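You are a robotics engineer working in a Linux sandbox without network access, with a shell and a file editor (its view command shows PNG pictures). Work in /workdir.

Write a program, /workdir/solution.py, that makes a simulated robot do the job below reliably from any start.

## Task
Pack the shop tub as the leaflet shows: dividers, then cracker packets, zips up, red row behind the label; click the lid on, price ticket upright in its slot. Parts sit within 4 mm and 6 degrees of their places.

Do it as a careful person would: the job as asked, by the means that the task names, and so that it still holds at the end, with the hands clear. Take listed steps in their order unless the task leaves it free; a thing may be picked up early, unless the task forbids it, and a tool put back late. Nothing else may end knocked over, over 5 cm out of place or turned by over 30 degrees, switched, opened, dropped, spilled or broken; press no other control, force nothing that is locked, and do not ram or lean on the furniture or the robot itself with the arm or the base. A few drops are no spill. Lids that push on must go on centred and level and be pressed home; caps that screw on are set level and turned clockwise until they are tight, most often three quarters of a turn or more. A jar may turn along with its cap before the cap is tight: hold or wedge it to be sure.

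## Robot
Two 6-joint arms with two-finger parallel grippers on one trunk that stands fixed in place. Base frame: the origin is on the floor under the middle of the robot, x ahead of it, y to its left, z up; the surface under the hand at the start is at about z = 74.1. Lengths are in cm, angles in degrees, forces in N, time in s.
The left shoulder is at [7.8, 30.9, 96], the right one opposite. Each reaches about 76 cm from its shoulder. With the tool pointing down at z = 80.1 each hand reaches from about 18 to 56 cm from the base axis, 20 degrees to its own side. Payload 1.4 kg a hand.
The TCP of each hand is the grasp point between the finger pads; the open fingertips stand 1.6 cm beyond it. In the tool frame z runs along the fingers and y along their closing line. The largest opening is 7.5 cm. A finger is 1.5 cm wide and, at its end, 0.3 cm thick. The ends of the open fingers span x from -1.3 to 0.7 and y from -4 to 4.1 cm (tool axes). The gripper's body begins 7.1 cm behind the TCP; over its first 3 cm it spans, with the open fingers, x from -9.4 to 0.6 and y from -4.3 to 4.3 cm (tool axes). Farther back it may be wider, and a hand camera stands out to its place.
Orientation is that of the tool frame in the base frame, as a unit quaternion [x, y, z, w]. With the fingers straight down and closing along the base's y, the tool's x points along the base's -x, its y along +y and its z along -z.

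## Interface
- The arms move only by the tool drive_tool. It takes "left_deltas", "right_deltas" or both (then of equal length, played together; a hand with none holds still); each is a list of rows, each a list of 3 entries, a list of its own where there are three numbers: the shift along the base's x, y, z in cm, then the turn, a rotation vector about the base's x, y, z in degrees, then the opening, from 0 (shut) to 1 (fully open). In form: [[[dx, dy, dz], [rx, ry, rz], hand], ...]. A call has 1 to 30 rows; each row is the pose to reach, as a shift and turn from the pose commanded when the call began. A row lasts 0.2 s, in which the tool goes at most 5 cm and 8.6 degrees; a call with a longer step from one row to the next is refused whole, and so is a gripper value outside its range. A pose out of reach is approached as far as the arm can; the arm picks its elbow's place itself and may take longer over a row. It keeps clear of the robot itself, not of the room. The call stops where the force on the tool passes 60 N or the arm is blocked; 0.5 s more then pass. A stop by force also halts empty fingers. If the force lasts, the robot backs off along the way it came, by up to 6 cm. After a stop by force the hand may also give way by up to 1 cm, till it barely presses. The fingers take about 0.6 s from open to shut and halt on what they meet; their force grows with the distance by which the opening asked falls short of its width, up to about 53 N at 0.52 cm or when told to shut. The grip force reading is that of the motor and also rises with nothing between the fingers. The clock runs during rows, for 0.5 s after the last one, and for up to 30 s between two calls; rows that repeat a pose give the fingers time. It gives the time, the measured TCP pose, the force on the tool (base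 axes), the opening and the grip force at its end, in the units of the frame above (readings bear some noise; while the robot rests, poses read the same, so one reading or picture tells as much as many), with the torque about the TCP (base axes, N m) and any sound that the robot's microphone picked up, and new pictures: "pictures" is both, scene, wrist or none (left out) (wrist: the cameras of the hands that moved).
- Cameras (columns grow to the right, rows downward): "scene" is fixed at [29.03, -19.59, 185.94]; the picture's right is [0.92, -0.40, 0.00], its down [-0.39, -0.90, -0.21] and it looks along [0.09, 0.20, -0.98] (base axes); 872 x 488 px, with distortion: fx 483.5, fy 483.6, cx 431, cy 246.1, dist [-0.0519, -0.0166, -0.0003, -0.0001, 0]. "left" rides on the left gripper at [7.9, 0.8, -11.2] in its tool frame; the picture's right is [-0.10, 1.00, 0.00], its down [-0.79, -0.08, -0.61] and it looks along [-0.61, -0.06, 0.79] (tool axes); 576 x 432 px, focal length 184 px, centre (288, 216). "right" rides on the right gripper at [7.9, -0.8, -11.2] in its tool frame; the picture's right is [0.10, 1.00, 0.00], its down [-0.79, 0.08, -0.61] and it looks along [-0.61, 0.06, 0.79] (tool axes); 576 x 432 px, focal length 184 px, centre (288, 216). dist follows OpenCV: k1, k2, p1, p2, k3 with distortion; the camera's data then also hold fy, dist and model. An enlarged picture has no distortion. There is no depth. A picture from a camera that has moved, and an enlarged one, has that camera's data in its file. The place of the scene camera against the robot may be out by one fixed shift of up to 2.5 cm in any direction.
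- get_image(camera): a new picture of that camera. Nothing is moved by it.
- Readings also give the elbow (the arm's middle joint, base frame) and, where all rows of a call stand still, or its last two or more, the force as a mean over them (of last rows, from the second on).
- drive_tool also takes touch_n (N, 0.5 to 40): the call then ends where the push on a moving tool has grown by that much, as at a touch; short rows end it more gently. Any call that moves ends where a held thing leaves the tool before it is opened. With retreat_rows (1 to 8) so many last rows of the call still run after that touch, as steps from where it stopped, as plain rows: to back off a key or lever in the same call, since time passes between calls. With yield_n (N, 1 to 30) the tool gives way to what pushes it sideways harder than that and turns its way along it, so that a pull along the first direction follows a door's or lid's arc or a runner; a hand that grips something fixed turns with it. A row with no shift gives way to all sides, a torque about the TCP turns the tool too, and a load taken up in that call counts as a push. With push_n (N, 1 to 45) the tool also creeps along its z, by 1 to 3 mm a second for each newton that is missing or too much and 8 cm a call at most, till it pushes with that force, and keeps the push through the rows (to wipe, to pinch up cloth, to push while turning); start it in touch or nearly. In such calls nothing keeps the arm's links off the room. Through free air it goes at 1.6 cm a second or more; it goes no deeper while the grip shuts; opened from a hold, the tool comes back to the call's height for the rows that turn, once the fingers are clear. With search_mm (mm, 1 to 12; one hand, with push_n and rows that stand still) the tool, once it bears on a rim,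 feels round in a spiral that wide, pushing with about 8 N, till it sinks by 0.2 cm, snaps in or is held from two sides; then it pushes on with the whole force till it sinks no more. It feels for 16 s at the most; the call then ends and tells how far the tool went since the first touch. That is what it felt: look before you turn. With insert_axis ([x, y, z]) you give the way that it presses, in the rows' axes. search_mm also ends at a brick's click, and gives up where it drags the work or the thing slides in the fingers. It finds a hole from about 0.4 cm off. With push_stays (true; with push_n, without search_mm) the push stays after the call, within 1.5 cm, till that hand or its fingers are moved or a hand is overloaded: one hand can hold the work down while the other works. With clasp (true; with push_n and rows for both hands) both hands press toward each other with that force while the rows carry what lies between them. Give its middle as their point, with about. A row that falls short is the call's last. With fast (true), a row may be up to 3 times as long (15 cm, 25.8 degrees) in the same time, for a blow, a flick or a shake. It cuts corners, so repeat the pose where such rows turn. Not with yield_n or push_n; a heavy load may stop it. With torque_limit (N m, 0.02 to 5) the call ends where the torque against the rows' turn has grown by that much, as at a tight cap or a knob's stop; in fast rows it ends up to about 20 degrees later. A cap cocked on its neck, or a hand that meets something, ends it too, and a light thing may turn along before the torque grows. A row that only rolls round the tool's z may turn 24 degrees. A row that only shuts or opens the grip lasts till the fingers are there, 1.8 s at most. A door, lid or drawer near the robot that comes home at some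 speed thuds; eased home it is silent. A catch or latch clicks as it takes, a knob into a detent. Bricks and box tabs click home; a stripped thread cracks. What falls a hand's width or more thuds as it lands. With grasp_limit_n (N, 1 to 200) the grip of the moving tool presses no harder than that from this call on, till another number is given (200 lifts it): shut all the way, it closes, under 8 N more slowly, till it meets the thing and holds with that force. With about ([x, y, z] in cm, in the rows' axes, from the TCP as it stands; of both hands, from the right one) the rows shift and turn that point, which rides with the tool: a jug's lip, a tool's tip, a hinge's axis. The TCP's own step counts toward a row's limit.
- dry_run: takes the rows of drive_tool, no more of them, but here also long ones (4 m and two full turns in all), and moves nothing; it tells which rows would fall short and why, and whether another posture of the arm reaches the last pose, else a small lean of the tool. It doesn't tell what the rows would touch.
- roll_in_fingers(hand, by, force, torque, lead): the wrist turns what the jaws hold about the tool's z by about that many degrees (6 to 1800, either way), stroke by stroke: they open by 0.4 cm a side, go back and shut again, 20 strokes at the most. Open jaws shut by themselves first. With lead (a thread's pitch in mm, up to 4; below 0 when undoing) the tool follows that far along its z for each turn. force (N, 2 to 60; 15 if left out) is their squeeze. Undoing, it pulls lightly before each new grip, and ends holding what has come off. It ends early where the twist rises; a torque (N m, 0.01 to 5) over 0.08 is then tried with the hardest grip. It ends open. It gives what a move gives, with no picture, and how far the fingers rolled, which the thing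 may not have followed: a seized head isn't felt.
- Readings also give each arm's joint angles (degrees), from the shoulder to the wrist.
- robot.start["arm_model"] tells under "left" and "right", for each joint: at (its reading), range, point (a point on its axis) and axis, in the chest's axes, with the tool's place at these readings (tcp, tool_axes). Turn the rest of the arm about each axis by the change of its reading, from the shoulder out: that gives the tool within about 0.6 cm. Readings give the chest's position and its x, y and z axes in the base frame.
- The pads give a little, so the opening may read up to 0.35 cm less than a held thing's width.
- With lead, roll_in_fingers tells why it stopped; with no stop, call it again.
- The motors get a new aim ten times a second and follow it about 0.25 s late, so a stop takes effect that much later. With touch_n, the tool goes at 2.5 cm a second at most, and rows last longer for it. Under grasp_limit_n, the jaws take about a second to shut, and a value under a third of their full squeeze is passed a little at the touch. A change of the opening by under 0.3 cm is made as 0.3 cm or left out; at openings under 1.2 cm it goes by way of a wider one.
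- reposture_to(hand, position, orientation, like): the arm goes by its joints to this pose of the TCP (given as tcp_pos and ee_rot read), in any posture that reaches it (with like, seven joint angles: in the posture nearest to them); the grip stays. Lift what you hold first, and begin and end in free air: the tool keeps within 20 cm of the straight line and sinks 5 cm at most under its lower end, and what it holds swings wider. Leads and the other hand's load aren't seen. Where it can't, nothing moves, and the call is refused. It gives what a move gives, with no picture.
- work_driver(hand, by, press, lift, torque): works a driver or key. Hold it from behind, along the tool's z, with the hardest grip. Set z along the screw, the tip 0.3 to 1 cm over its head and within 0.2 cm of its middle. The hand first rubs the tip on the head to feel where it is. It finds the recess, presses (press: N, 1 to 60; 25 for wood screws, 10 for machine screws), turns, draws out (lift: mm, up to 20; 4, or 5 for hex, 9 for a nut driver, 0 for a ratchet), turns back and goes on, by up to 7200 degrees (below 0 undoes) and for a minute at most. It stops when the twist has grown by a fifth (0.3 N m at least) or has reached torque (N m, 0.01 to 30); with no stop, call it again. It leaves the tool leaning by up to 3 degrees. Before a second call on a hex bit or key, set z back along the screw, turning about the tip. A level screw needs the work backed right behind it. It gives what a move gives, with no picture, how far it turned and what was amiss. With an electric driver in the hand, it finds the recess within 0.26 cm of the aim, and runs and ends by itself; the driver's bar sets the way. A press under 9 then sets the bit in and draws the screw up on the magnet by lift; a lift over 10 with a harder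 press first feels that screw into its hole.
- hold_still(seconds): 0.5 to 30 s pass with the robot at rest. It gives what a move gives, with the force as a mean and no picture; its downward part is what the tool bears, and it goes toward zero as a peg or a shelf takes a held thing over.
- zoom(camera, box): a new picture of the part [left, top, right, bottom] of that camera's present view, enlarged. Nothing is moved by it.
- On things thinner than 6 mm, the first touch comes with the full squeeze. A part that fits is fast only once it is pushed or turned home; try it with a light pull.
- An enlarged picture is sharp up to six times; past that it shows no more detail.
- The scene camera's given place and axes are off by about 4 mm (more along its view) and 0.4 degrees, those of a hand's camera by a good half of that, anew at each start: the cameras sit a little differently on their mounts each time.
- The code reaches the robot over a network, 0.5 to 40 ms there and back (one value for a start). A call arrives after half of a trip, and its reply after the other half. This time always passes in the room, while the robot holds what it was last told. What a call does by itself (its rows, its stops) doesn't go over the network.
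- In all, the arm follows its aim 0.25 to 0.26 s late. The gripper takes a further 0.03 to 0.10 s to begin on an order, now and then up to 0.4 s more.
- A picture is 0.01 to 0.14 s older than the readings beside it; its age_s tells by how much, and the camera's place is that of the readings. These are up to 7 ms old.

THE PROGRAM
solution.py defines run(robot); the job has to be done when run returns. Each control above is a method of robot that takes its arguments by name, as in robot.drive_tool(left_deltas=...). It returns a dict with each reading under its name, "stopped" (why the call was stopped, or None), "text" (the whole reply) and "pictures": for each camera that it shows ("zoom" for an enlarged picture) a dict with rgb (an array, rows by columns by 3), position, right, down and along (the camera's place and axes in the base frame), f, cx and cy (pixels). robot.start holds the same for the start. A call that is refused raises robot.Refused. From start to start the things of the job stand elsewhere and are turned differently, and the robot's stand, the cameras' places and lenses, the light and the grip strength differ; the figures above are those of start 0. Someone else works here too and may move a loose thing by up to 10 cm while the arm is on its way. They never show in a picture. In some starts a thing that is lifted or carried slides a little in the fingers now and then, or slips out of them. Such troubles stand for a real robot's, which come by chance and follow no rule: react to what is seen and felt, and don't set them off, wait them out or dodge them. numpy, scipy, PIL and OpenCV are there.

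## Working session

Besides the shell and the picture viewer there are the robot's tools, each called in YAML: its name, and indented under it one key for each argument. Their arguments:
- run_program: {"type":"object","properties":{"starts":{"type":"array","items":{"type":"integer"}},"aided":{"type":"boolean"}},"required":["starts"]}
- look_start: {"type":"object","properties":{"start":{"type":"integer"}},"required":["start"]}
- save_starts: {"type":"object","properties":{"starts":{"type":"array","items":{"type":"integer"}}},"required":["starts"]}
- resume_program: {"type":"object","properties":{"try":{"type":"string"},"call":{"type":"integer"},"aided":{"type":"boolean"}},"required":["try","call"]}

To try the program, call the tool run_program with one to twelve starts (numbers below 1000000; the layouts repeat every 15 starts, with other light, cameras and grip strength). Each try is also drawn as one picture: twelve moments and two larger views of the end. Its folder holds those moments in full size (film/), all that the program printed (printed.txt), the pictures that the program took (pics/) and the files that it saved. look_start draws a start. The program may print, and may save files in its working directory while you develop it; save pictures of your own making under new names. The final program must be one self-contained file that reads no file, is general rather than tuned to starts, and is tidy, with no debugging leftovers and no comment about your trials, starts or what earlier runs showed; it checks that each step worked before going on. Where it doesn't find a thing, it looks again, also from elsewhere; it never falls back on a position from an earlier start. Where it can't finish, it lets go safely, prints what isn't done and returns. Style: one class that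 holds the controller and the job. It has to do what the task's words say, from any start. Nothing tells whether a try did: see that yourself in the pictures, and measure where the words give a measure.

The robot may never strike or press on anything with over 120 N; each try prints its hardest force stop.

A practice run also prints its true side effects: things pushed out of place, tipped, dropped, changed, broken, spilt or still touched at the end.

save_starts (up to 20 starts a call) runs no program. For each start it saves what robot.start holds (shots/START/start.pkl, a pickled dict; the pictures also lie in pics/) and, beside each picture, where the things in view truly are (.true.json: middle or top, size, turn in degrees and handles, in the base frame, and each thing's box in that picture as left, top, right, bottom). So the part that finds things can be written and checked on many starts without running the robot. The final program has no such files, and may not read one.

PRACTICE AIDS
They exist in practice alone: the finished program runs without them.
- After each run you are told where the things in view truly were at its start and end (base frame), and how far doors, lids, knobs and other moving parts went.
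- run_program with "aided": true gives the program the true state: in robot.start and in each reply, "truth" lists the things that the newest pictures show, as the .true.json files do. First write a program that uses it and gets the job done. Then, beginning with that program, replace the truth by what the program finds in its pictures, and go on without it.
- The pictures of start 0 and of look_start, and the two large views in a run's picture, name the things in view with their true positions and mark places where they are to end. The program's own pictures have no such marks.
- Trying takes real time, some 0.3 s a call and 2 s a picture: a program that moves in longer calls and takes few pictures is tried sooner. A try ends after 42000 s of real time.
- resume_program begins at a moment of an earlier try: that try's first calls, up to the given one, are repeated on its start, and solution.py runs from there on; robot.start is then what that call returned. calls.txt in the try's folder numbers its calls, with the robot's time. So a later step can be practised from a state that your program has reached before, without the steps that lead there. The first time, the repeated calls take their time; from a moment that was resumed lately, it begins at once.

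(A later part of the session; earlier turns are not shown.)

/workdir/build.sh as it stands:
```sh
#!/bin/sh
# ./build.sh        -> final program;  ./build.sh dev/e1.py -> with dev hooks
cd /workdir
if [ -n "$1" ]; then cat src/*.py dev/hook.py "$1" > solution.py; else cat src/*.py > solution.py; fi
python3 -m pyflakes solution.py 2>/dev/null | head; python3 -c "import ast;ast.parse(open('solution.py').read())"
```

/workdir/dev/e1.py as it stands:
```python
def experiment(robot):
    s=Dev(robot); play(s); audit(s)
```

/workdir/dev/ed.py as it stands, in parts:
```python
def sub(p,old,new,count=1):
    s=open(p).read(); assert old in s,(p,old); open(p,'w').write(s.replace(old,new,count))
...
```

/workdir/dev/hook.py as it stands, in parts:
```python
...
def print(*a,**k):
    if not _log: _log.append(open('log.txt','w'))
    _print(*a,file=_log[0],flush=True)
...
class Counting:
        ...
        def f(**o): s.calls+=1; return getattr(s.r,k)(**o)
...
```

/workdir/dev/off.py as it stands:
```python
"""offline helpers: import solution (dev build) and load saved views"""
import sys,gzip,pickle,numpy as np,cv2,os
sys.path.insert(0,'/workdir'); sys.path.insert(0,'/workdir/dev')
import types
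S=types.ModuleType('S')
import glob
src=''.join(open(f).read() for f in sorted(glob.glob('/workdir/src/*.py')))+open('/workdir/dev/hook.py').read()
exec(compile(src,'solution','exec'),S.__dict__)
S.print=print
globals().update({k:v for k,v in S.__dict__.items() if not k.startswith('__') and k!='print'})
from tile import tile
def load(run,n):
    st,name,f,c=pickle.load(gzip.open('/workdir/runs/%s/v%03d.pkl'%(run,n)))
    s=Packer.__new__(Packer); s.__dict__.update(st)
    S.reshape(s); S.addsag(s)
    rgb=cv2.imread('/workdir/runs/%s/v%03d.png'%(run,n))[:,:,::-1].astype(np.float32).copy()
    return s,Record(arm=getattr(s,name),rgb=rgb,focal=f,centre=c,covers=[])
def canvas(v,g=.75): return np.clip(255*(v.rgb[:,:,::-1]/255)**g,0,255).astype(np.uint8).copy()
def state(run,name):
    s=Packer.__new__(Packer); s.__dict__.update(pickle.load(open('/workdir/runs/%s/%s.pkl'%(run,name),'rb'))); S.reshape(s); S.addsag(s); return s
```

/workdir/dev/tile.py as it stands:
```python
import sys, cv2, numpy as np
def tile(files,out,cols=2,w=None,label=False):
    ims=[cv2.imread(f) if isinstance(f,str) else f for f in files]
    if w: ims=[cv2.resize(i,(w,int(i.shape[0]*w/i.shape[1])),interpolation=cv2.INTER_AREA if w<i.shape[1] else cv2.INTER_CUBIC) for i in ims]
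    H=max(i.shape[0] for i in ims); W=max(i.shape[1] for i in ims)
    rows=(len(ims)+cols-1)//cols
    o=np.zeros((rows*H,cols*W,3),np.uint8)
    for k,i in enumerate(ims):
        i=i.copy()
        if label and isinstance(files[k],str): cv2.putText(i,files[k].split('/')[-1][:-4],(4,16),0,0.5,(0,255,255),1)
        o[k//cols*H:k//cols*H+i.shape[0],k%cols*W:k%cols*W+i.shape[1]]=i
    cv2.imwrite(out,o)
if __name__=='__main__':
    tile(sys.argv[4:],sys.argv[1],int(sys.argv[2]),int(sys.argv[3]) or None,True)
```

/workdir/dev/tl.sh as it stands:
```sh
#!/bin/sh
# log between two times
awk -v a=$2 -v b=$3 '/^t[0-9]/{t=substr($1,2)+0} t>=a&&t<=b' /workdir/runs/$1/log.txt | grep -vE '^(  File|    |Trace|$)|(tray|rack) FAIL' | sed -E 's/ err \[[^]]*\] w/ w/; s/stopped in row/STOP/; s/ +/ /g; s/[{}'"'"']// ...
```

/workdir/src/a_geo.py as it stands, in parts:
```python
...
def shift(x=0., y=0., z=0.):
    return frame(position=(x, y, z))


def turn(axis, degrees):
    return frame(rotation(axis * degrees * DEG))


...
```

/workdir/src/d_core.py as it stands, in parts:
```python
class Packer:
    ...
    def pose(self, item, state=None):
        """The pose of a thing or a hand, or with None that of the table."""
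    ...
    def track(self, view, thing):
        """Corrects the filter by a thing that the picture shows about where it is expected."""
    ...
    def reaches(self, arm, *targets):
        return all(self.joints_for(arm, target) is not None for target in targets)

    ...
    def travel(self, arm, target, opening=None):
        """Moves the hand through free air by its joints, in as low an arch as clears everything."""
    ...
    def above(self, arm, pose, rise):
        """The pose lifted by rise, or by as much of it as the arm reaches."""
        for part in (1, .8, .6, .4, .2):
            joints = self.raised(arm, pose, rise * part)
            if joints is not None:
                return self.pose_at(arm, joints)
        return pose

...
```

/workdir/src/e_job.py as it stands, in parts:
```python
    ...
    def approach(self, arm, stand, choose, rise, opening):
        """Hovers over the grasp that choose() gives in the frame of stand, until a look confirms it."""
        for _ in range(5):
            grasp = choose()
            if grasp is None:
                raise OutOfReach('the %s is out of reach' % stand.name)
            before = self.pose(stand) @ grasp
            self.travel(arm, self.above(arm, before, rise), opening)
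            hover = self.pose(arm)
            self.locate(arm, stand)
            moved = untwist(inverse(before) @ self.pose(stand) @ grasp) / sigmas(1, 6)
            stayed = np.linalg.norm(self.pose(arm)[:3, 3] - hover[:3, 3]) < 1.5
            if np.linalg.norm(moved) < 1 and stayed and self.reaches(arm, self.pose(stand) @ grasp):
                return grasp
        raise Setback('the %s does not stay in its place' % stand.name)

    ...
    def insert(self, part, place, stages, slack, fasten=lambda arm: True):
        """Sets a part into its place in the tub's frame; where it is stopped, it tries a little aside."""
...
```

View /tmp/c.png

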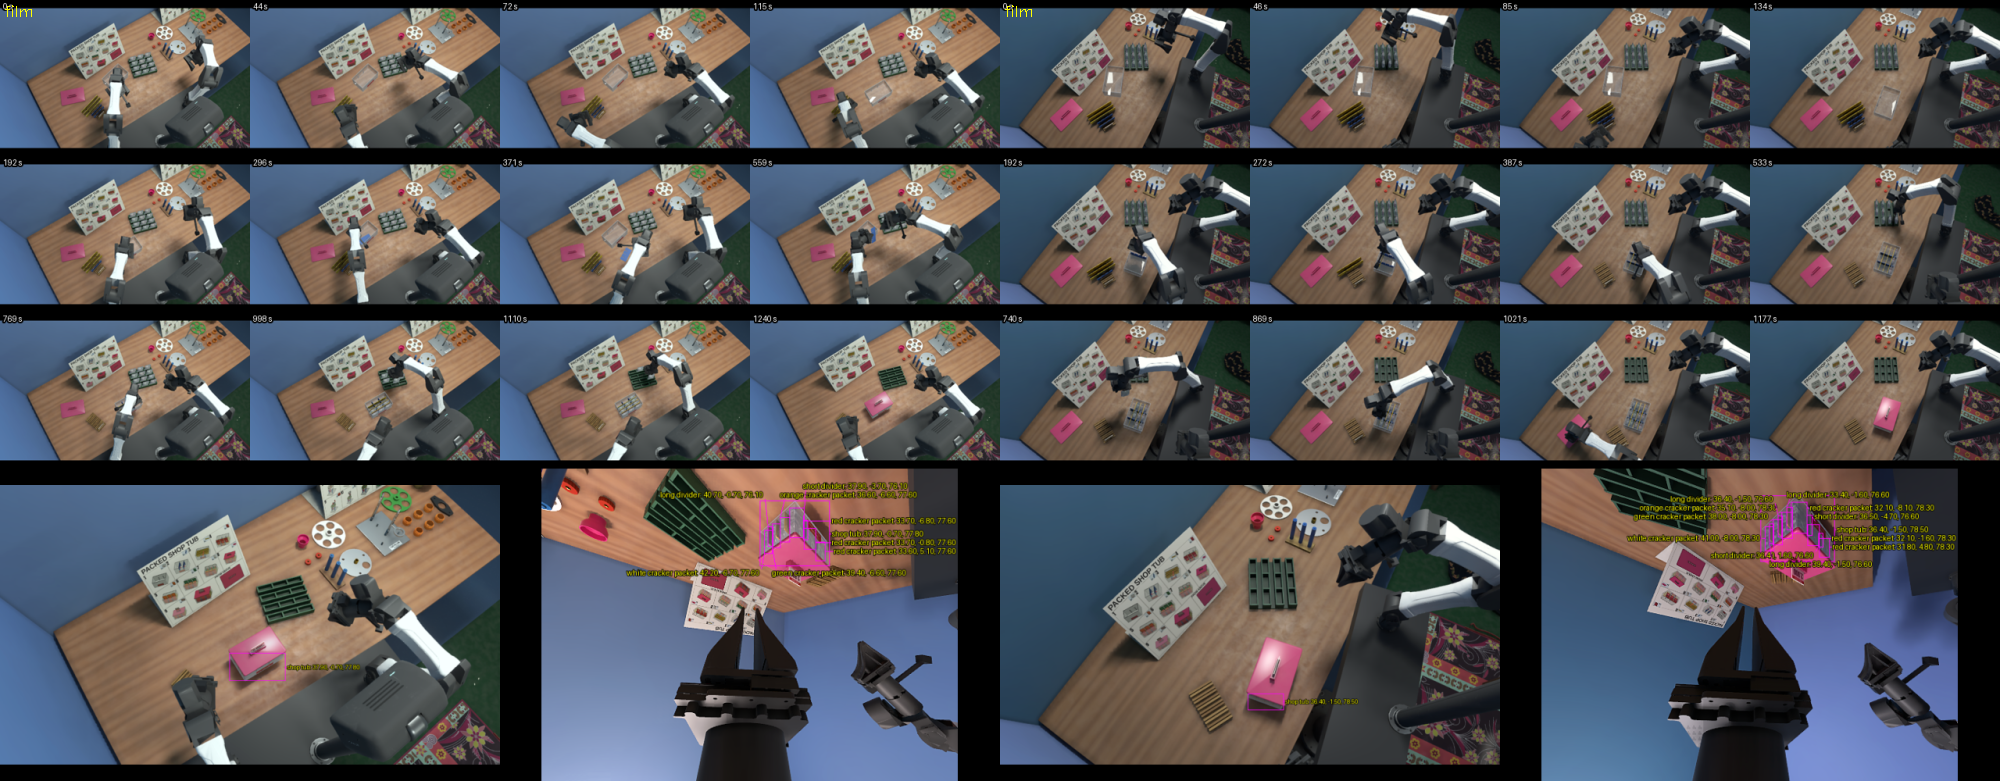

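```bash
cd /workdir && sed -n 917,1100p solution.py; cat dev/ed.py
```

```text
    # ------------------------------------------------------------ moving

    def joints_for(self, arm, target, near=None):
        """The joint readings that truly bring the hand to target, or None if it is out of reach."""
        if apply(target, -17 * W)[1] > self.leeway:
            return None
        error = self.mean[arm.offset] + self.mean[arm.play]
        position = ORIGIN + (target[:3, 3] - ORIGIN) * (1 + self.mean[self.scale[0]]) - self.mean[arm.base]
        if near is None:
            bearing = self.bearing(arm, position)
            spin = np.clip((heading(target @ turn(V, 180)) - bearing + 180) % 360 - 180, -110, 110)
            near = np.array([-arm.side * bearing, 45, 75, 45, 90, arm.side * spin])
        joints, miss = solve_joints(arm.chain, frame(target[:3, :3], position) @ inverse(arm.rest), near + error,
                                    arm.limits + error[:, None])
        return joints - error - self.mean[arm.sag] * stretch(joints - error) if miss < .03 else None

    def reaches(self, arm, *targets):
        return all(self.joints_for(arm, target) is not None for target in targets)

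    def row(self, arm, pose):
        spin = turn_vector(pose[:3, :3] @ arm.reading[:3, :3].T) / DEG
        return [(pose[:3, 3] - arm.reading[:3, 3]).tolist(), spin.tolist(), arm.grip]

    def meets_body(self, arm, target):
        """Asks the robot whether its own body keeps a hand from target, with a little to spare."""
        nearer = shift(-1.5) @ target
        path = np.linspace(arm.joints, self.joints_for(arm, nearer if self.reaches(arm, nearer) else target), 12)
        rows = [self.row(arm, forward(arm.chain, joints) @ arm.rest) for joints in path]
        answer = self.robot.dry_run(**{arm.name + '_deltas': rows})['text']
        return 'body' in answer and 'no clear posture' in answer

    def drive(self, arm, path, grip=None, **options):
        """Plays joint readings as rows; returns why the call was stopped, if it was."""
        arm.grip = arm.grip if grip is None else float(np.clip(grip, 0, 1))
        poses = [forward(arm.chain, joints) @ arm.rest for joints in path]
        for first in range(0, len(poses), 18):
            rows, last = [], arm.reading
            for pose in poses[first:first + 18]:
                step = untwist(inverse(last) @ pose)
                count = int(np.ceil(max(np.linalg.norm(step[:3]) / 4.8, np.linalg.norm(step[3:]) / DEG / 8.2, .5)))
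                rows += [self.row(arm, blend(last, pose, (k + 1) / count)) for k in range(count)]
                last = pose
            reply = self.robot.drive_tool(**{arm.name + '_deltas': rows[:30]}, pictures='none', **options)
            self.read(reply)
            self.heard += reply.get('heard') or ''
            if 'left the tool' in (reply['stopped'] or ''):
                raise Slipped('a thing slipped out of the %s hand' % arm.name)
            if reply['stopped']:
                return reply['stopped']
        return None

    def glide(self, arm, *targets, pace=2.5, wait=0, **options):
        """Moves the hand along straight lines after wait rows; pace is in cm a row."""
        path, last = [arm.joints] * (wait + 1), self.pose(arm)
        for target in targets:
            step = untwist(inverse(last) @ target)
            count = int(np.ceil(max(np.linalg.norm(step[:3]), np.linalg.norm(step[3:]) / DEG / 2.4, .01) / pace))
            for k in range(count):
                joints = self.joints_for(arm, blend(last, target, (k + 1) / count), path[-1])
                if joints is not None:
                    path.append(joints)
                elif k + 1 == count:
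                    raise Setback('a place is out of the %s arm\'s reach' % arm.name)
            last = target
        return self.drive(arm, path[1:], **options)

    def carried(self, arm):
        return next((thing for thing in self.things if thing.parent is arm), None)

    def probes(self, arm, opening):
        """Points on the outside of a hand, its camera and its load, in the tool's frame."""
        points = [hand_points(opening)]
        load = self.carried(arm)
        if load is not None:
            points.append(apply(self.in_hand(load), box_points(load.hull)))
        return np.vstack(points)

    def in_hand(self, thing):
        return thing.base @ twist(self.mean[thing.slots])

    def room(self, points, *ignore, exact=False):
        """How far each of the points stays from the things on the table: from their hulls, unless exact."""
        least = np.full(len(points), np.inf)
        for thing in self.things:
            if not self.is_arm(thing.parent) and not any(thing is other for other in ignore):
                local = apply(inverse(self.pose(thing)), points)
                for box in thing.shape.solids if exact else [thing.hull]:
                    least = np.minimum(least, np.maximum(box[:, 0] - local, local - box[:, 1]).max(1))
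        return least

    def headroom(self, points, *ignore):
        return np.minimum(self.room(points, *ignore), points[:, 2] - ORIGIN[2]).min()

    def pose_at(self, arm, joints):
        now, arm.joints = arm.joints, joints
        pose, arm.joints = self.pose(arm), now
        return pose

    def raised(self, arm, pose, rise):
        """Joints for a pose lifted by rise, with the fingers leant outward as far as the reach asks."""
        across = np.cross(W, self.outward(arm, pose))
        for lean in range(0, 41, 5):
            joints = self.joints_for(arm, frame(rotation(-across * lean * DEG) @ pose[:3, :3], pose[:3, 3] + rise * W))
            if joints is not None:
                return joints
        return None

    def travel(self, arm, target, opening=None):
        """Moves the hand through free air by its joints, in as low an arch as clears everything."""
        goal, start = self.joints_for(arm, target), self.pose(arm)
        if goal is None:
            raise Setback('a place is out of the %s arm\'s reach' % arm.name)
        probes, best = self.probes(arm, max(arm.width, opening or 0)), None
        ends = min(self.headroom(apply(pose, probes)) for pose in (start, target))
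        for rise in (0, 2, 4, 7, 10):
            stops = [self.raised(arm, pose, rise) for pose in (start, target)] if rise else []
            path = [arm.joints]
            for stop in [joints for joints in stops if joints is not None] + [goal]:
                count = 1 + int(np.abs(stop - path[-1]).max() / 4)
                path += list(np.linspace(path[-1], stop, count + 1)[1:])
            middle = path[len(path) // 4:-(len(path) // 4) or None]
            room = min(self.headroom(apply(self.pose_at(arm, joints), probes)) - needed
                       for part, needed in ((path, min(ends - .2, 1.5)), (middle, min(ends + .5, 1.5)))
                       for joints in part)
            if best is None or room > best[0] + .05:
                best = room, path
            if room >= 0:
                break
        path = best[1]
        path = path[1:-1] + [(path[-2] + 3 * goal) / 4, goal]
        if self.drive(arm, path, None if opening is None else opening / OPEN):
            raise Setback('the %s arm was stopped on its way' % arm.name)

    def above(self, arm, pose, rise):
        """The pose lifted by rise, or by as much of it as the arm reaches."""
        for part in (1, .8, .6, .4, .2):
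            joints = self.raised(arm, pose, rise * part)
            if joints is not None:
                return self.pose_at(arm, joints)
        return pose

    def lift(self, arm, straight, rise):
        """Takes the hand up by rise, of which the first part is straight up."""
        pose = self.pose(arm)
        steps = [shift(z=height) @ pose for height in range(1, straight + 1)]
        highest = [step for step in steps if self.reaches(arm, step)][-1:]
        self.glide(arm, *highest, self.above(arm, pose, rise), pace=1.6)

    def press(self, arm, force, rows=8):
        self.drive(arm, [arm.joints] * rows, push_n=force, insert_axis=[0, 0, -1])

    def relax(self, arm, most=7):
        """Eases off a press, by which the soft joints have been bent, to so many N at most."""
        for _ in range(4):
            if arm.force[2] > most:
                self.glide(arm, shift(z=(arm.force[2] - most + 4) / 25) @ self.pose(arm), pace=.6)

    def set_grip(self, arm, opening, **options):
        """Opens or shuts the fingers to so many cm."""
        self.drive(arm, [arm.joints] * 2, opening / OPEN, **options)

    def vantage(self, arm, point, yaw, pitch, roll, distance, ahead=10.):
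        """The hand's pose that shows a point so many degrees ahead of the fingers' direction."""
        pose = tool(yaw, pitch, roll)
        ray = pose[:3, :3] @ (-np.sin(ahead * DEG), 0, np.cos(ahead * DEG))
        return shift(*(point - distance * ray - pose[:3, :3] @ arm.mount[:3, 3])) @ pose

    def lookout(self, arm, poses):
        """Takes a camera to the first of the poses that is high enough, if possible with the elbow well bent."""
        poses = [pose for pose in poses if self.height(pose) > 16 and self.reaches(arm, pose)]
        if poses:
            pose = max(poses, key=lambda pose: min(self.joints_for(arm, pose)[2], BENT))
            self.travel(arm, pose, None if self.carried(arm) else OPEN)
        return bool(poses)

    def bearing(self, arm, point):
        way = point - arm.chain.points[0]
        return np.arctan2(way[1], way[0]) / DEG

    def outward(self, arm, pose):
        return turn(W, self.bearing(arm, pose[:3, 3]))[:3, 0]

    def height(self, pose):
        return pose[2, 3] - ORIGIN[2]
def sub(p,old,new,count=1):
    s=open(p).read(); assert old in s,(p,old); open(p,'w').write(s.replace(old,new,count))
def between(p,a,b,new):
    s=open(p).read(); i=s.index(a); j=s.index(b,i); open(p,'w').write(s[:i]+new+s[j:])
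A,B,C,D,E=('/workdir/src/%s.py'%n for n in ('a_geo','b_shapes','c_vision','d_core','e_job'))
```

```bash
cd /workdir && rm -rf src_bak20 && cp -r src src_bak20 && python3 - <<'E'
import sys; sys.path.insert(0,'dev')
from ed import *
sub(E,'''            stayed = np.linalg.norm(self.pose(arm)[:3, 3] - hover[:3, 3]) < 1.5
            if np.linalg.norm(moved) < 1 and stayed and self.reaches(arm, self.pose(stand) @ grasp):
                return grasp
''','''            if np.linalg.norm(moved) < 1 and self.reaches(arm, self.pose(stand) @ grasp):
                if np.linalg.norm(self.pose(arm)[:3, 3] - hover[:3, 3]) < 1.5:
                    return grasp
                if confirmed:  # it cannot be made out from the hover, but was twice seen in place from elsewhere
                    self.travel(arm, self.above(arm, self.pose(stand) @ grasp, rise), opening)
                    return grasp
                confirmed = True
''')
sub(E,'''until a look confirms it."""
        for _ in range(5):''','''until a look confirms it."""
        confirmed = False
        for _ in range(5):''')
E
./build.sh dev/e1.py
```

```text
(no output)
```

run_program:
  starts: [230]
  aided: true

```text
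start 230: the program ran to its end; ended at 2037 s after 1385 calls; force stops 0; side effects: none; picture: runs/163_start230/film.png
truly, at the start (base frame, cm): shop tub middle [56.7, -12.3, 79.4], turned -128.0 degrees; red cracker packet middle [40.5, -39.0, 79.4], turned -72.0 degrees; red cracker packet middle [47.8, -29.2, 79.4], turned -72.0 degrees; red cracker packet middle [37.9, -47.2, 79.4], turned -72.0 degrees; orange cracker packet middle [33.6, -33.8, 79.4], turned -72.0 degrees; orange cracker packet middle [52.2, -42.7, 79.4], turned -72.0 degrees; orange cracker packet middle [45.3, -37.5, 79.4], turned -72.0 degrees; green cracker packet middle [43.1, -30.7, 79.4], turned -72.0 degrees; green cracker packet middle [35.8, -40.5, 79.4], turned -72.0 degrees; green cracker packet middle [47.4, -44.2, 79.4], turned -72.0 degrees; white cracker packet middle [50.0, -35.9, 79.4], turned -72.0 degrees; white cracker packet middle [38.4, -32.2, 79.4], turned -72.0 degrees; white cracker packet middle [42.7, -45.7, 79.4], turned -72.0 degrees; short divider middle [46.0, 25.1, 77.7], turned -128.0 degrees; short divider middle [48.1, 23.5, 77.7], turned -128.0 degrees; long divider middle [50.1, 21.9, 77.7], turned -128.0 degrees
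truly, at the end (base frame, cm): shop tub middle [33.7, 0.0, 79.4], turned -92.0 degrees; red cracker packet middle [29.2, 0.1, 79.2], turned 88.0 degrees; red cracker packet middle [29.3, 6.4, 79.2], turned -93.0 degrees; red cracker packet middle [29.0, -6.3, 79.2], turned 88.0 degrees; orange cracker packet middle [31.6, -6.3, 79.1], turned -94.0 degrees; orange cracker packet middle [32.3, 6.2, 79.2], turned -92.0 degrees; green cracker packet middle [35.1, -6.5, 79.2], turned -92.0 degrees; green cracker packet middle [35.2, 6.1, 79.2], turned 87.0 degrees; white cracker packet middle [38.4, 6.3, 79.2], turned -92.0 degrees; white cracker packet middle [38.0, -6.3, 79.2], turned 88.0 degrees; short divider middle [33.5, -3.2, 77.5], turned 178.0 degrees; short divider middle [33.8, 3.2, 77.5], turned 178.0 degrees; long divider middle [36.7, -0.1, 77.5], turned 88.0 degrees; long divider middle [33.7, 0.0, 77.5], turned 87.0 degrees; long divider middle [30.7, 0.1, 77.5], turned -94.0 degrees; price ticket middle [33.7, 0.1, 87.9], turned 89.0 degrees
SLIP at step 16 white packet t 758.7 [ 39.07 -30.65  74.56 -78.38]
SLIP at step 16 white packet t 953.6 [ 35.7  -26.85  90.89 -45.74]
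SLIP at step 16 white packet t 1153.5 [ 34.3   23.44  76.73 -89.63]
SLIP at step 16 white packet t 1339.7 [ 33.82  24.78  86.3  -23.99]
SLIP at step 16 white packet t 1516.9 [  32.18   14.42   76.92 -178.44]
done t 2037 pics 383
AUDIT pac12 0.37 y2 t15; div5 0.12 y2 t2; tic1 0.22 y1 t0;
real 3427 s
```

```bash
cd /workdir && grep -n "=== STEP" runs/163_start230/log.txt | tr '\n' ';'; echo; grep -n "tray FAIL" runs/163_start230/log.txt | head -12; awk '/^t[0-9]/{t=substr($1,2)+0} t>=675&&t<=765' runs/163_start230/log.txt | grep -vE '^(  File|    |Trace|$)' | sed -E 's/ err \[[^]]*\] w/ w/; s/ +/ /g' | cut -c1-150
```

```text
1:=== STEP 0 finding the things;46:=== STEP 1 fetching the tub;59:=== STEP 2 short divider;98:=== STEP 3 short divider;136:=== STEP 4 long divider;174:=== STEP 5 long divider;214:=== STEP 6 long divider;252:=== STEP 7 red packet;292:=== STEP 8 red packet;324:=== STEP 9 red packet;356:=== STEP 10 orange packet;388:=== STEP 11 orange packet;430:=== STEP 12 orange packet;462:=== STEP 13 green packet;500:=== STEP 14 green packet;538:=== STEP 15 green packet;579:=== STEP 16 white packet;1206:=== STEP 17 white packet;1257:=== STEP 18 white packet;1314:=== STEP 19 tray back in its place;1316:=== STEP 20 lid;1371:=== STEP 21 ticket;1421:=== STEP 22 rack back in its place;1423:=== STEP 23 left hand clear;1426:=== STEP 24 right hand clear;
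390:  v122 r track tray FAIL sc 0.03 n 15 sur 0.2 d [ 0.03  0.1   0.01  0.13 -0.04  0.08] f 340
394:  v125 r track tray FAIL sc 0.40 n 164 sur 0.4 d [-0.03 -0.03 -0.04 -0.14 -0.04 -0.04] f 349
502:  v161 r track tray FAIL sc 0.42 n 136 sur 0.5 d [-0.12 -0.   -0.02 -0.03  0.11  0.  ] f 229
540:  v175 r track tray FAIL sc 0.39 n 109 sur 0.2 d [ 0.03 -0.1  -0.04 -0.17 -0.02  0.03] f 184
617:  v198 r track tray FAIL sc 0.39 n 212 sur 0.4 d [ 0.04  0.    0.06  0.04 -0.03 -0.15] f 349
621:  v199 r track tray FAIL sc 0.38 n 208 sur 0.6 d [-0.14  0.1   0.05  0.08  0.11  0.07] f 349
626:  v200 r track tray FAIL sc 0.39 n 240 sur 0.3 d [-0.03 -0.09  0.02 -0.1  -0.01  0.01] f 368
630:  v201 r track tray FAIL sc 0.36 n 222 sur 2.0 d [-0.3   0.03 -0.06 -0.06  0.23  0.29] f 379
635:  v202 r track tray FAIL sc 0.40 n 240 sur 0.4 d [-0.12  0.06  0.02  0.04  0.12  0.06] f 368
639:  v203 r track tray FAIL sc 0.39 n 229 sur 1.0 d [-0.2   0.03 -0.05 -0.06  0.18  0.17] f 368
644:  v204 r track tray FAIL sc 0.42 n 252 sur 1.3 d [-0.24  0.05  0.06  0.05  0.18  0.18] f 349
648:  v205 r track tray FAIL sc 0.33 n 196 sur 1.2 d [-0.27  0.07  0.01  0.04  0.23  0.16] f 340
t681.7 r [ 46.72 -43.07 89.05] w 2.37 g 0.0 F [0.7 0.5 0.6] 
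 v175 r track tray FAIL sc 0.39 n 109 sur 0.2 d [ 0.03 -0.1 -0.04 -0.17 -0.02 0.03] f 184
 v176 r cand 1.6s [ 42.73 -36.94 73.97 -78.19] tray ok sc 0.41 n 116 sur 0.2 d [0. 0. 0. 0. 0. 0.] f 184
 v177 r cand 1.2s [ 42.73 -36.96 73.94 -78.2 ] tray ok sc 0.39 n 109 sur 0.4 d [0. 0. 0. 0. 0. 0.] f 184
t690.2 l [ 28.02 25.01 105.96] w 1.2 g 0.0 F [ 0.8 -0.4 0.4] 
t695.1 r [ 30.12 -35.34 102.59] w 7.47 g 0.1 F [-1.5 1.7 -1.1] 
 v178 r cand 1.9s [ 42.63 -36.76 73.9 -78.32] tray ok sc 0.42 n 212 sur 0.6 d [0. 0. 0. 0. 0. 0.] f 414
 v179 r cand 2.1s [ 42.59 -36.76 73.91 -78.34] tray ok sc 0.46 n 239 sur 1.1 d [0. 0. 0. 0. 0. 0.] f 577
t704.2 r [ 46.49 -43.03 89.07] w 2.38 g 0.1 F [-1.7 0.4 -0.9] 
 v180 r track tray ok sc 0.42 n 120 sur 0.2 d [ 0.04 -0.02 -0.04 -0.06 -0.03 0.03] f 184
t706.8 r [ 46.61 -43.04 86.63] w 2.38 g 0.1 F [1.4 0.1 0.7] 
t708.4 r [ 46.62 -43.1 83.99] w 2.38 g 0.2 F [-0.6 -0.6 0.3] {'touch_n': 12} 
t710.3 r [ 46.57 -43.08 83.9 ] w 0.13 g 11.5 F [ 0.6 -0.5 0.4] {'grasp_limit_n': 12} 
t711.9 r [ 46.51 -43.06 90.71] w 0.13 g 12.1 F [ 0.1 -0.2 -1.4] 
t715.8 l [ 15.09 11.9 104.13] w 1.2 g 0.1 F [ 0.6 0.1 -0.5] 
t723.5 r [38.94 5.24 94.49] w 0.13 g 12.6 F [0.3 0.2 0.1] 
 v181 l track tub ok sc 0.92 n 168 sur 0.2 d [ 0.03 0.01 -0.01 -0.03 -0.01 0.04] f 577
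 v181 l track green packet ok sc 0.77 n 47 sur 0.3 d [ 0.08 -0.06 0.08 -0.2 -0.55 0.01] f 577
t726.1 r [38.82 5.3 93.93] w 0.13 g 12.6 F [-1.1 -2.2 -0.3] {'touch_n': 8} 
 v182 l track tub ok sc 0.89 n 163 sur 0.1 d [ 0. 0. -0. -0.02 0. 0.01] f 603
 v182 l track green packet ok sc 0.87 n 54 sur 0.3 d [ 0.01 -0.02 0.05 -0.02 -0.14 0.03] f 603
 v183 r track tub ok sc 0.99 n 72 sur 0.6 d [-0.14 0.04 0.07 0.12 0.18 0.08] f 301
 v183 r track green packet ok sc 0.83 n 41 sur 0.3 d [ 0.02 0.04 0.03 0.16 -0.07 -0.02] f 301
 miss [ 0.05 0.03 0.03 0.12 -0.15 0.03] own [ 0.18 -0. 0.15 -0.05 -0.82 0.05]
t730.8 r [38.78 5.23 89.58] w 0.13 g 12.1 F [0.6 1. 0. ] {'touch_n': 8} 
 v184 l track tub ok sc 0.87 n 158 sur 0.1 d [ 0. 0. 0. -0.01 0.01 0. ] f 632
 v185 r track tub ok sc 0.98 n 77 sur 0.4 d [-0.09 0.07 0.07 0.13 0.15 -0.01] f 229
 miss [-0.06 0.19 -0.2 0.55 0.27 -0.03] own [ 0.18 -0. 0.15 -0.06 -0.83 0.05]
t734.3 r [38.81 5.37 84.53] w 0.13 g 12.1 F [-0.7 -1.6 -1.1] {'touch_n': 8} 
 v186 l track tub ok sc 0.87 n 145 sur 0.1 d [-0. 0. 0. -0.01 0.01 0.01] f 632
 v187 r track tub ok sc 0.98 n 76 sur 0.5 d [-0.09 -0.03 -0.01 -0.02 0.1 -0.02] f 184
 miss [ 0.12 -0.07 0.04 -0.33 -0.11 -0.13] own [ 0.19 -0. 0.15 -0.06 -0.82 0.04]
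t736.5 r [38.79 5.1 83.88] w 0.13 g 12.0 F [ 0. -0.3 0.6] {'touch_n': 8} 
 miss [-0.12 0.01 0.18 -0.12 0.1 0.15] own [ 0.19 -0. 0.15 -0.06 -0.82 0.04]
t737.6 r [38.77 5.08 83.85] w 1.03 g 0.1 F [1.1 0.6 0.5] 
t739.4 r [38.81 5.16 91.86] w 1.03 g 0.0 F [-0.6 -1. 0.3] 
 v188 l track tub ok sc 0.88 n 172 sur 0.1 d [ 0. 0. 0. -0.01 0.01 0. ] f 632
 v189 r track tub ok sc 0.99 n 80 sur 0.1 d [-0.03 0.02 0.01 0.02 0.06 -0.03] f 260
 miss [0. 0. 0. 0. 0. 0.] own [0. 0. 0. 0. 0. 0.]
SAVED s15 t 739.4 call 426
=== STEP 16 white packet
t744.4 r [ 39.01 -30.63 88.99] w 2.43 g 0.1 F [ 0.8 -0.2 -0.2] 
 v190 r track tray ok sc 0.44 n 146 sur 0.5 d [-0.02 -0.07 -0.09 -0.15 0.02 -0. ] f 204
t747.2 r [ 39.21 -30.61 86.57] w 2.43 g 0.0 F [-0.5 0.2 0.7] 
t748.8 r [ 38.99 -30.69 84.15] w 2.42 g 0.1 F [-0.8 0.4 1.7] {'touch_n': 12} 
t750.7 r [ 39.05 -30.6 83.92] w 0.0 g 44.5 F [1.4 0.4 0.3] {'grasp_limit_n': 12} 
t752.3 r [ 39.1 -30.67 90.99] w 0.0 g 44.6 F [-0.2 -0.2 -0.9] 
t756.5 r [41.63 -7.11 94.38] w 0.0 g 44.7 F [1. 1. 0.7] 
 v191 l track tub ok sc 0.92 n 172 sur 0.0 d [ 0. 0. -0. -0.01 0. 0.01] f 491
 v191 l track white packet FAIL sc 0.18 n 11 sur 0.4 d [-0.06 0.09 0.15 0.25 0.13 -0.01] f 491
t758.7 r [41.83 -7.11 94.08] w 0.0 g 45.0 F [-1.8 0. -1.5] {'touch_n': 8} 
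 v192 l track tub ok sc 0.92 n 171 sur 0.0 d [ 0. 0. -0. -0. 0. 0.01] f 510
 v192 l track white packet FAIL sc 0.21 n 13 sur 0.7 d [-0.09 0.13 0.21 0.35 0.15 -0. ] f 510
 v193 r track tub ok sc 1.00 n 123 sur 1.8 d [ 0.2 0.15 -0.01 0.07 -0.1 -0.18] f 457
 v193 r track white packet FAIL sc 0.21 n 10 sur 0.0 d [ 0.04 -0.01 -0.01 -0.04 -0.05 -0.02] f 457
 v194 l track tub ok sc 0.93 n 171 sur 0.0 d [ 0. 0. -0. -0. 0. 0.] f 510
 v194 l track white packet FAIL sc 0.21 n 13 sur 0.2 d [ 0.01 0.3 0.19 0.94 -0.1 0.1 ] f 510
 v195 r track tub ok sc 1.00 n 123 sur 0.2 d [ 0. -0. 0. -0.02 0.03 -0. ] f 442
 v195 r track white packet FAIL sc 0.35 n 16 sur 0.3 d [-0.02 0.45 -0.01 1.21 0.1 0.38] f 442
 v196 l track tub ok sc 0.93 n 172 sur 0.0 d [ 0. 0. 0. -0. 0. 0.] f 510
 v196 l track white packet FAIL sc 0.23 n 14 sur 0.1 d [-0.16 0.39 0.12 1.25 0.34 0.12] f 510
 v197 r track tub ok sc 0.99 n 123 sur 0.1 d [ 0. -0. 0. -0.01 0.02 0. ] f 442
 v197 r JOLT white packet ok sc 0.57 n 24 sur 6.9 d [ 3.98 0.7 -0.93 4.25 -14.24 -2.18] f 442
SLIP at step 16 white packet t 758.7 [ 39.07 -30.65 74.56 -78.38]
<run_path>.Slipped: the white packet has not come with the hand
SAVED slip441 t 758.7 call 441
```

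View /workdir/runs/163_start230/film.png

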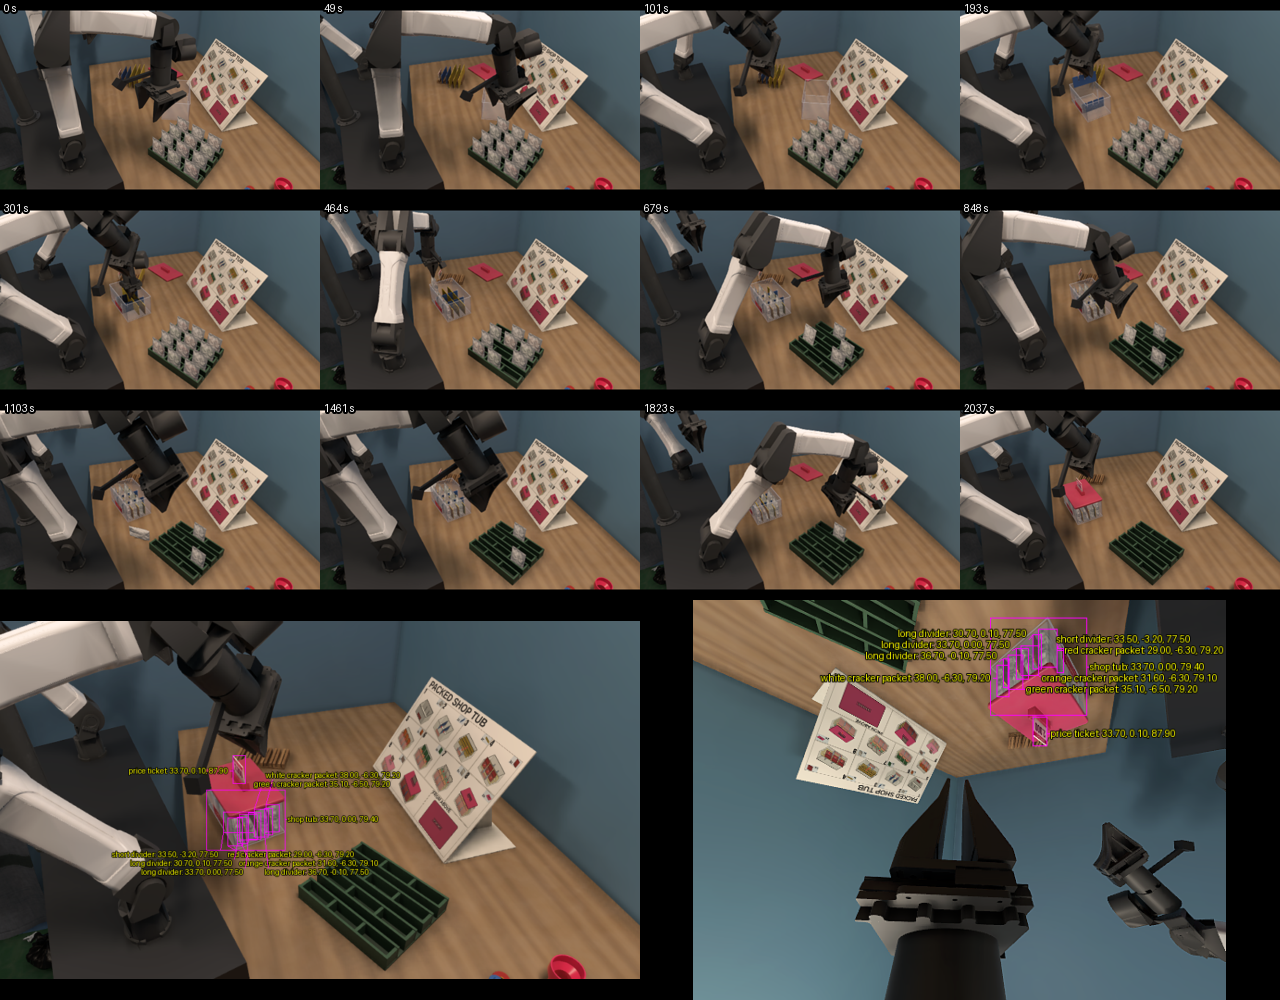

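```bash
cd /workdir && for f in runs/*/log.txt; do grep -H "track tray FAIL" $f; done | awk '{split($1,a,"/"); if ($8+0>=0.2 && $10+0>=40) print a[2],$2,$3,$8,$10,$12,$14,$15,$16,$17}' | grep -v 163_ | awk '{c[$1]++; if (c[$1]<=3) print}' | head -50; echo; grep -n "audit" runs/163_start230/log.txt | awk '$NF>3'; grep -nE "^(#|SLIP|SETBACK|<run)" runs/163_start230/log.txt | cut -c1-170 | head -70
```

```text
012_start0 v098 r 0.58 91 2.8 [ 0.07 0.39 0.13
023_start12 v003 r 0.48 72 2.2 [-1.13 -1.05 0.14 -0.07
093_start175 v221 l 0.33 64 0.1 [-0.03 0.05 -0.01 0.04
123_start175 v237 l 0.20 57 0.2 [-0.03 0.1 -0.03 0.04
125_start167 v197 l 0.39 40 0.9 [-0.08 0.01 -0.28 -0.09
158_start218 v199 r 0.42 220 1.7 [ 0.33 -0.06 0.07
158_start218 v204 r 0.41 230 0.4 [ 0.02 -0.05 0.03
158_start218 v211 r 0.41 220 0.3 [-0.01 -0.03 -0.05 -0.08

1439:  audit orange cracker packet [ 0.01 -0.37 -0.02] yaw -2.0 tilt 15.0
602:SLIP at step 16 white packet t 758.7 [ 39.07 -30.65  74.56 -78.38]
611:<run_path>.Slipped: the white packet has not come with the hand
651:# made out white packet v 205 [ 39.4 -30.3  79. ] yaw -79 tilt 15 M 1.15 flip 1.15 next 0.00 46s
688:# made out white packet v 213 [ 39.3 -30.4  79.1] yaw -77 tilt 15 M 1.04 flip 1.04 next 0.00 42s
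693:# safest risk 0.0 ('right', 'cost 0.00 op 2.0', array([0. , 0. , 9.5]), 'z', array([-0.2 , -0.29, -0.94])) 1s
710:SLIP at step 16 white packet t 953.6 [ 35.7  -26.85  90.89 -45.74]
732:<run_path>.Slipped: a thing slipped out of the right hand
771:# made out white packet v 224 [ 31.4 -21.4  76.8] yaw -141 tilt 90 M 1.31 flip 1.31 next 0.00 47s
808:# made out white packet v 232 [ 31.3 -21.3  76.8] yaw 65 tilt 90 M 1.27 flip 1.27 next 0.00 42s
813:# safest risk 0.0 ('right', 'cost 2.00 op 2.8', array([2.4, 0. , 2.3]), 'z', array([-0., -0., -1.])) 1s
834:SLIP at step 16 white packet t 1153.5 [ 34.3   23.44  76.73 -89.63]
868:# made out white packet v 241 [29.7 22.3 75.1] yaw -88 tilt 90 M 1.71 flip 1.71 next 0.00 38s
892:#TEXT left hand out of reach, approached as far as the arm can: row 3 (row 3: the arm would meet the robot's body; short by 1.3 cm and 0.0 degrees)
906:# made out white packet v 249 [29.6 22.3 75.3] yaw -87 tilt 89 M 1.81 flip 1.81 next 0.00 42s
911:# safest risk 0.0 ('left', 'cost 2.20 op 6.4', array([0. , 0.9, 3.6]), 'z', array([ 0., -0., -1.])) 1s
928:SLIP at step 16 white packet t 1339.7 [ 33.82  24.78  86.3  -23.99]
947:<run_path>.Slipped: a thing slipped out of the left hand
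982:# made out white packet v 259 [34.3 19.2 75.1] yaw -33 tilt 90 M 1.65 flip 1.65 next 0.00 38s
1019:# made out white packet v 267 [34.3 19.2 75.2] yaw -33 tilt 89 M 1.75 flip 1.75 next 0.00 40s
1024:# safest risk 0.0 ('left', 'cost 2.20 op 6.4', array([0. , 0.9, 3.6]), 'z', array([ 0., -0., -1.])) 3s
1045:SLIP at step 16 white packet t 1516.9 [  32.18   14.42   76.92 -178.44]
1083:# made out white packet v 277 [32.6 18.6 75. ] yaw 179 tilt 91 M 1.64 flip 1.64 next 0.00 35s
1120:# made out white packet v 285 [32.5 18.5 75.2] yaw 179 tilt 90 M 1.89 flip 1.89 next 0.00 40s
1125:# safest risk 0.5 ('left', 'cost 1.07 op 2.0', array([0., 1., 9.]), 'z', array([ 0.41, -0.75, -0.52])) 0s
```

```bash
cd /workdir && R=runs/163_start230; python3 dev/tile.py /tmp/c.png 3 600 $R/o190.jpg $R/o198.jpg $R/o202.jpg $R/o206.jpg $R/o208.jpg $R/o210.jpg; sh dev/tl.sh 163_start230 880 960 | head -50; grep -h "grasp_limit_n': 12" runs/*/log.txt | grep -oE "w [0-9.]+" | sort | uniq -c
```

```text
t886.9 r [37.61 -34.02 94.14] w 7.47 g 0.0 F [-1.8 0.6 -0.9] 
t887.6 r [37.61 -34.02 94.14] w 7.47 g 0.1 F [-1. 0.6 -1.4] 
 v212 r track tub FAIL sc 0.00 n 0 sur 0.0 d [0. 0. 0. 0. 0. 0.]
t891.8 r [34.19 -33.54 94.08] w 7.47 g 0.2 F [1.4 -1.2 1.1] 
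 v213 r track tub FAIL sc 0.00 n 0 sur 0.0 d [0. 0. 0. 0. 0. 0.]
# made out P v 213 [39.3 -30.4 79.1] yaw -77 tilt 15 M 1.04 flip 1.04 next 0.00 42s
t925.9 r [28.08 -41.98 106.12] w 1.39 g 0.0 F [0.5 0.9 -1.7] 
SAVED hunted485 t 925.9 call 485
 miss [23.22 -3.42 0.73 -15.25 -0.87 13.28] own [0. 0. 0. 0. 0. 0.]
 miss [-23.22 3.42 0.73 -1.26 22.22 -165.27] own [0. 0. 0. 0. 0. 0.]
# safest risk 0.0 (right, cost 0.00 op 2.0, array([0. , 0. , 9.5]), z, array([-0.2 , -0.29, -0.94])) 1s
t932.0 r [41.59 -29.05 94.88] w 1.98 g 0.0 F [-1. -0.5 0.3] 
 v214 r track tub FAIL sc 0.00 n 0 sur 0.0 d [0. 0. 0. 0. 0. 0.]
 v214 r JOLT P ok sc 0.58 n 20 sur 0.4 d [-0.14 0.14 0.01 1.25 0.18 -0.86]
t939.1 r [41.25 -28.91 87.93] w 1.98 g 0.1 F [1. 0. -0.1] touch_n: 10 
 v215 r track tub FAIL sc 0.00 n 0 sur 0.0 d [0. 0. 0. 0. 0. 0.]
 v215 r track P ok sc 0.71 n 30 sur 0.3 d [0.05 0.11 -0. 0.43 0.11 -0.37]
t944.0 r [41.01 -29.58 86.05] w 1.98 g 0.1 F [1.7 0.3 0.2] touch_n: 10 
 v216 r JOLT P ok sc 0.66 n 29 sur 0.3 d [0.09 0.04 0. 0.7 0.55 -1.05]
t946.4 r [40.63 -30.43 84.32] w 1.98 g 0.0 F [0.1 0.1 -0.4] touch_n: 8 
t948.1 r [40.59 -30.48 84.19] w 0.05 g 56.7 F [0.9 0.9 -0.1] L 1.5 
t949.0 r [40.58 -30.48 84.19] w 0.05 g 56.4 F [-0.8 -0.1 -0.7] L 12 
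t951.3 r [40.63 -30.52 95.17] w 0.05 g 56.5 F [1.9 0.2 0.6] 
SLIP at step 16 P t 953.6 [35.7 -26.85 90.89 -45.74]
<run_path>.Slipped: a thing slipped out of the right hand
SAVED slip498 t 953.6 call 498
t959.9 r [27.51 -26.25 97.71] w 7.5 g 0.1 F [1.1 0.3 0.2]
     53 w 0.0
      3 w 0.01
     35 w 0.03
     87 w 0.04
     63 w 0.05
    125 w 0.06
    145 w 0.07
     73 w 0.08
     54 w 0.09
     52 w 0.1
     66 w 0.11
     39 w 0.12
     24 w 0.13
      7 w 0.14
     10 w 0.15
      2 w 0.16
      1 w 0.25
      1 w 1.84
      1 w 1.96
```

View /tmp/c.png

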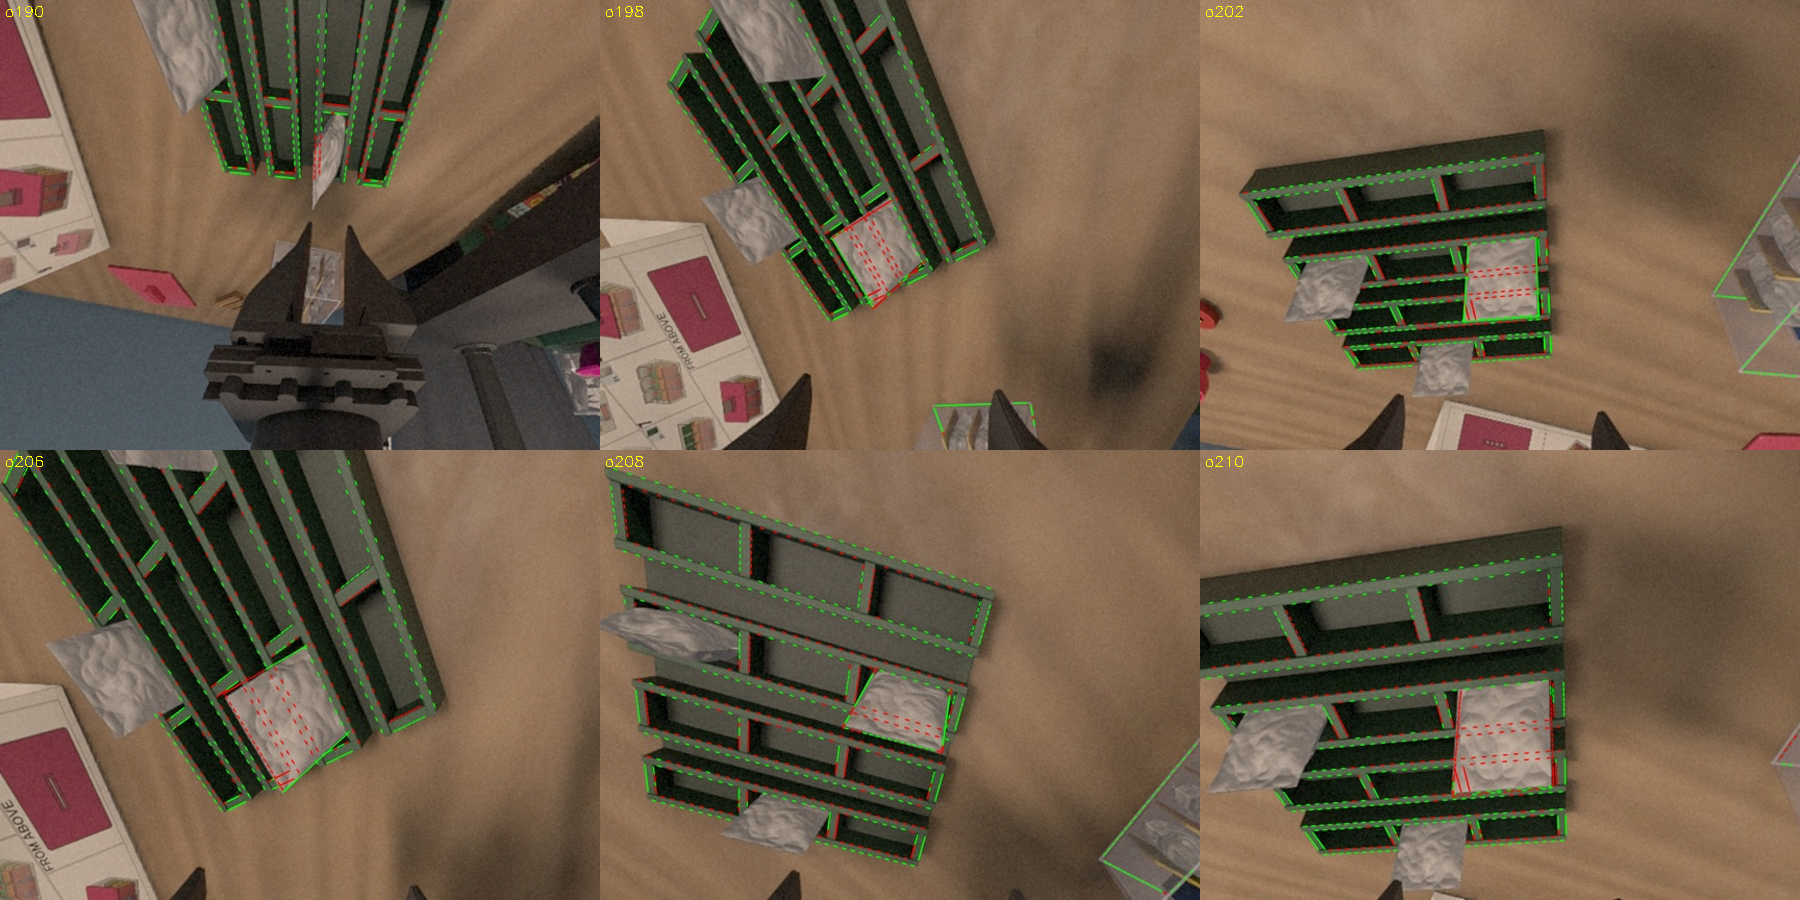

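```bash
cd /workdir && cat runs/*/log.txt | grep -E " cand .* tray ok" | grep -oE "sc [0-9.]+" | awk '{printf "%.2f\n", int($2*20)/20}' | sort | uniq -c | tr '\n' ';'; echo; cat runs/*/log.txt | grep -E " r track tray ok" | grep -oE "sc [0-9.]+" | awk '{printf "%.2f\n", int($2*20)/20}' | sort | uniq -c | tr '\n' ';'; echo
cat > /tmp/wrong.py <<'E'
import sys; sys.path.insert(0,'/workdir/dev')
from off import *
from multiprocessing import Pool
def one(a):
    n,seed=a
    s,v=load('163_start230',n); rng=np.random.default_rng(seed); true=s.pose(s.tray)
    d=rng.uniform(2,10); th=rng.uniform(0,6.28); yaw=rng.uniform(-12,12)
    s.tray.base=s.tray.base@shift(d*np.cos(th),d*np.sin(th))@turn(W,yaw)
    s.tray.enough=0; got=[]
    up=s.update
    s.update=lambda arm,t,f:(got.append(f.score),up(arm,t,f))
    ok=s.track(v,s.tray)
    return n,round(d,1),round(got[0],2) if got else 0,round(float(np.linalg.norm((s.pose(s.tray)-true)[:2,3])),1)
with Pool(os.cpu_count()) as p: R=p.map(one,[(n,k+n) for n in (125,161,175,190) for k in range(8)])
print('wrong',sorted(r[2] for r in R if r[3]>.7)); print('right',sorted(r[2] for r in R if r[3]<=.7))
E
nproc; time OMP_NUM_THREADS=1 timeout 150 python3 /tmp/wrong.py
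```

```text
      1 0.05;      1 0.10;      2 0.15;      1 0.25;      3 0.30;      7 0.35;     27 0.40;      2 0.45;      4 0.50;      9 0.55;      2 0.60;      6 0.65;     11 0.70;     15 0.75;     28 0.80;     29 0.85;     37 0.90;     40 0.95;      1 1.00;
     23 0.40;     52 0.45;     27 0.50;     49 0.55;    104 0.60;    121 0.65;    156 0.70;    264 0.75;    440 0.80;    640 0.85;    630 0.90;    575 0.95;    225 1.00;
2
wrong [0, 0, 0, 0, 0, 0, 0, 0, 0, 0, 0, 0, 0, 0, 0, 0, 0, np.float64(0.16), np.float64(0.19), np.float64(0.2), np.float64(0.26), np.float64(0.27), np.float64(0.27), np.float64(0.28), np.float64(0.29), np.float64(0.34)]
right [np.float64(0.27), np.float64(0.32), np.float64(0.38), np.float64(0.39), np.float64(0.4), np.float64(0.43)]
real	0m31.943s
user	1m0.747s
sys	0m0.913s
```

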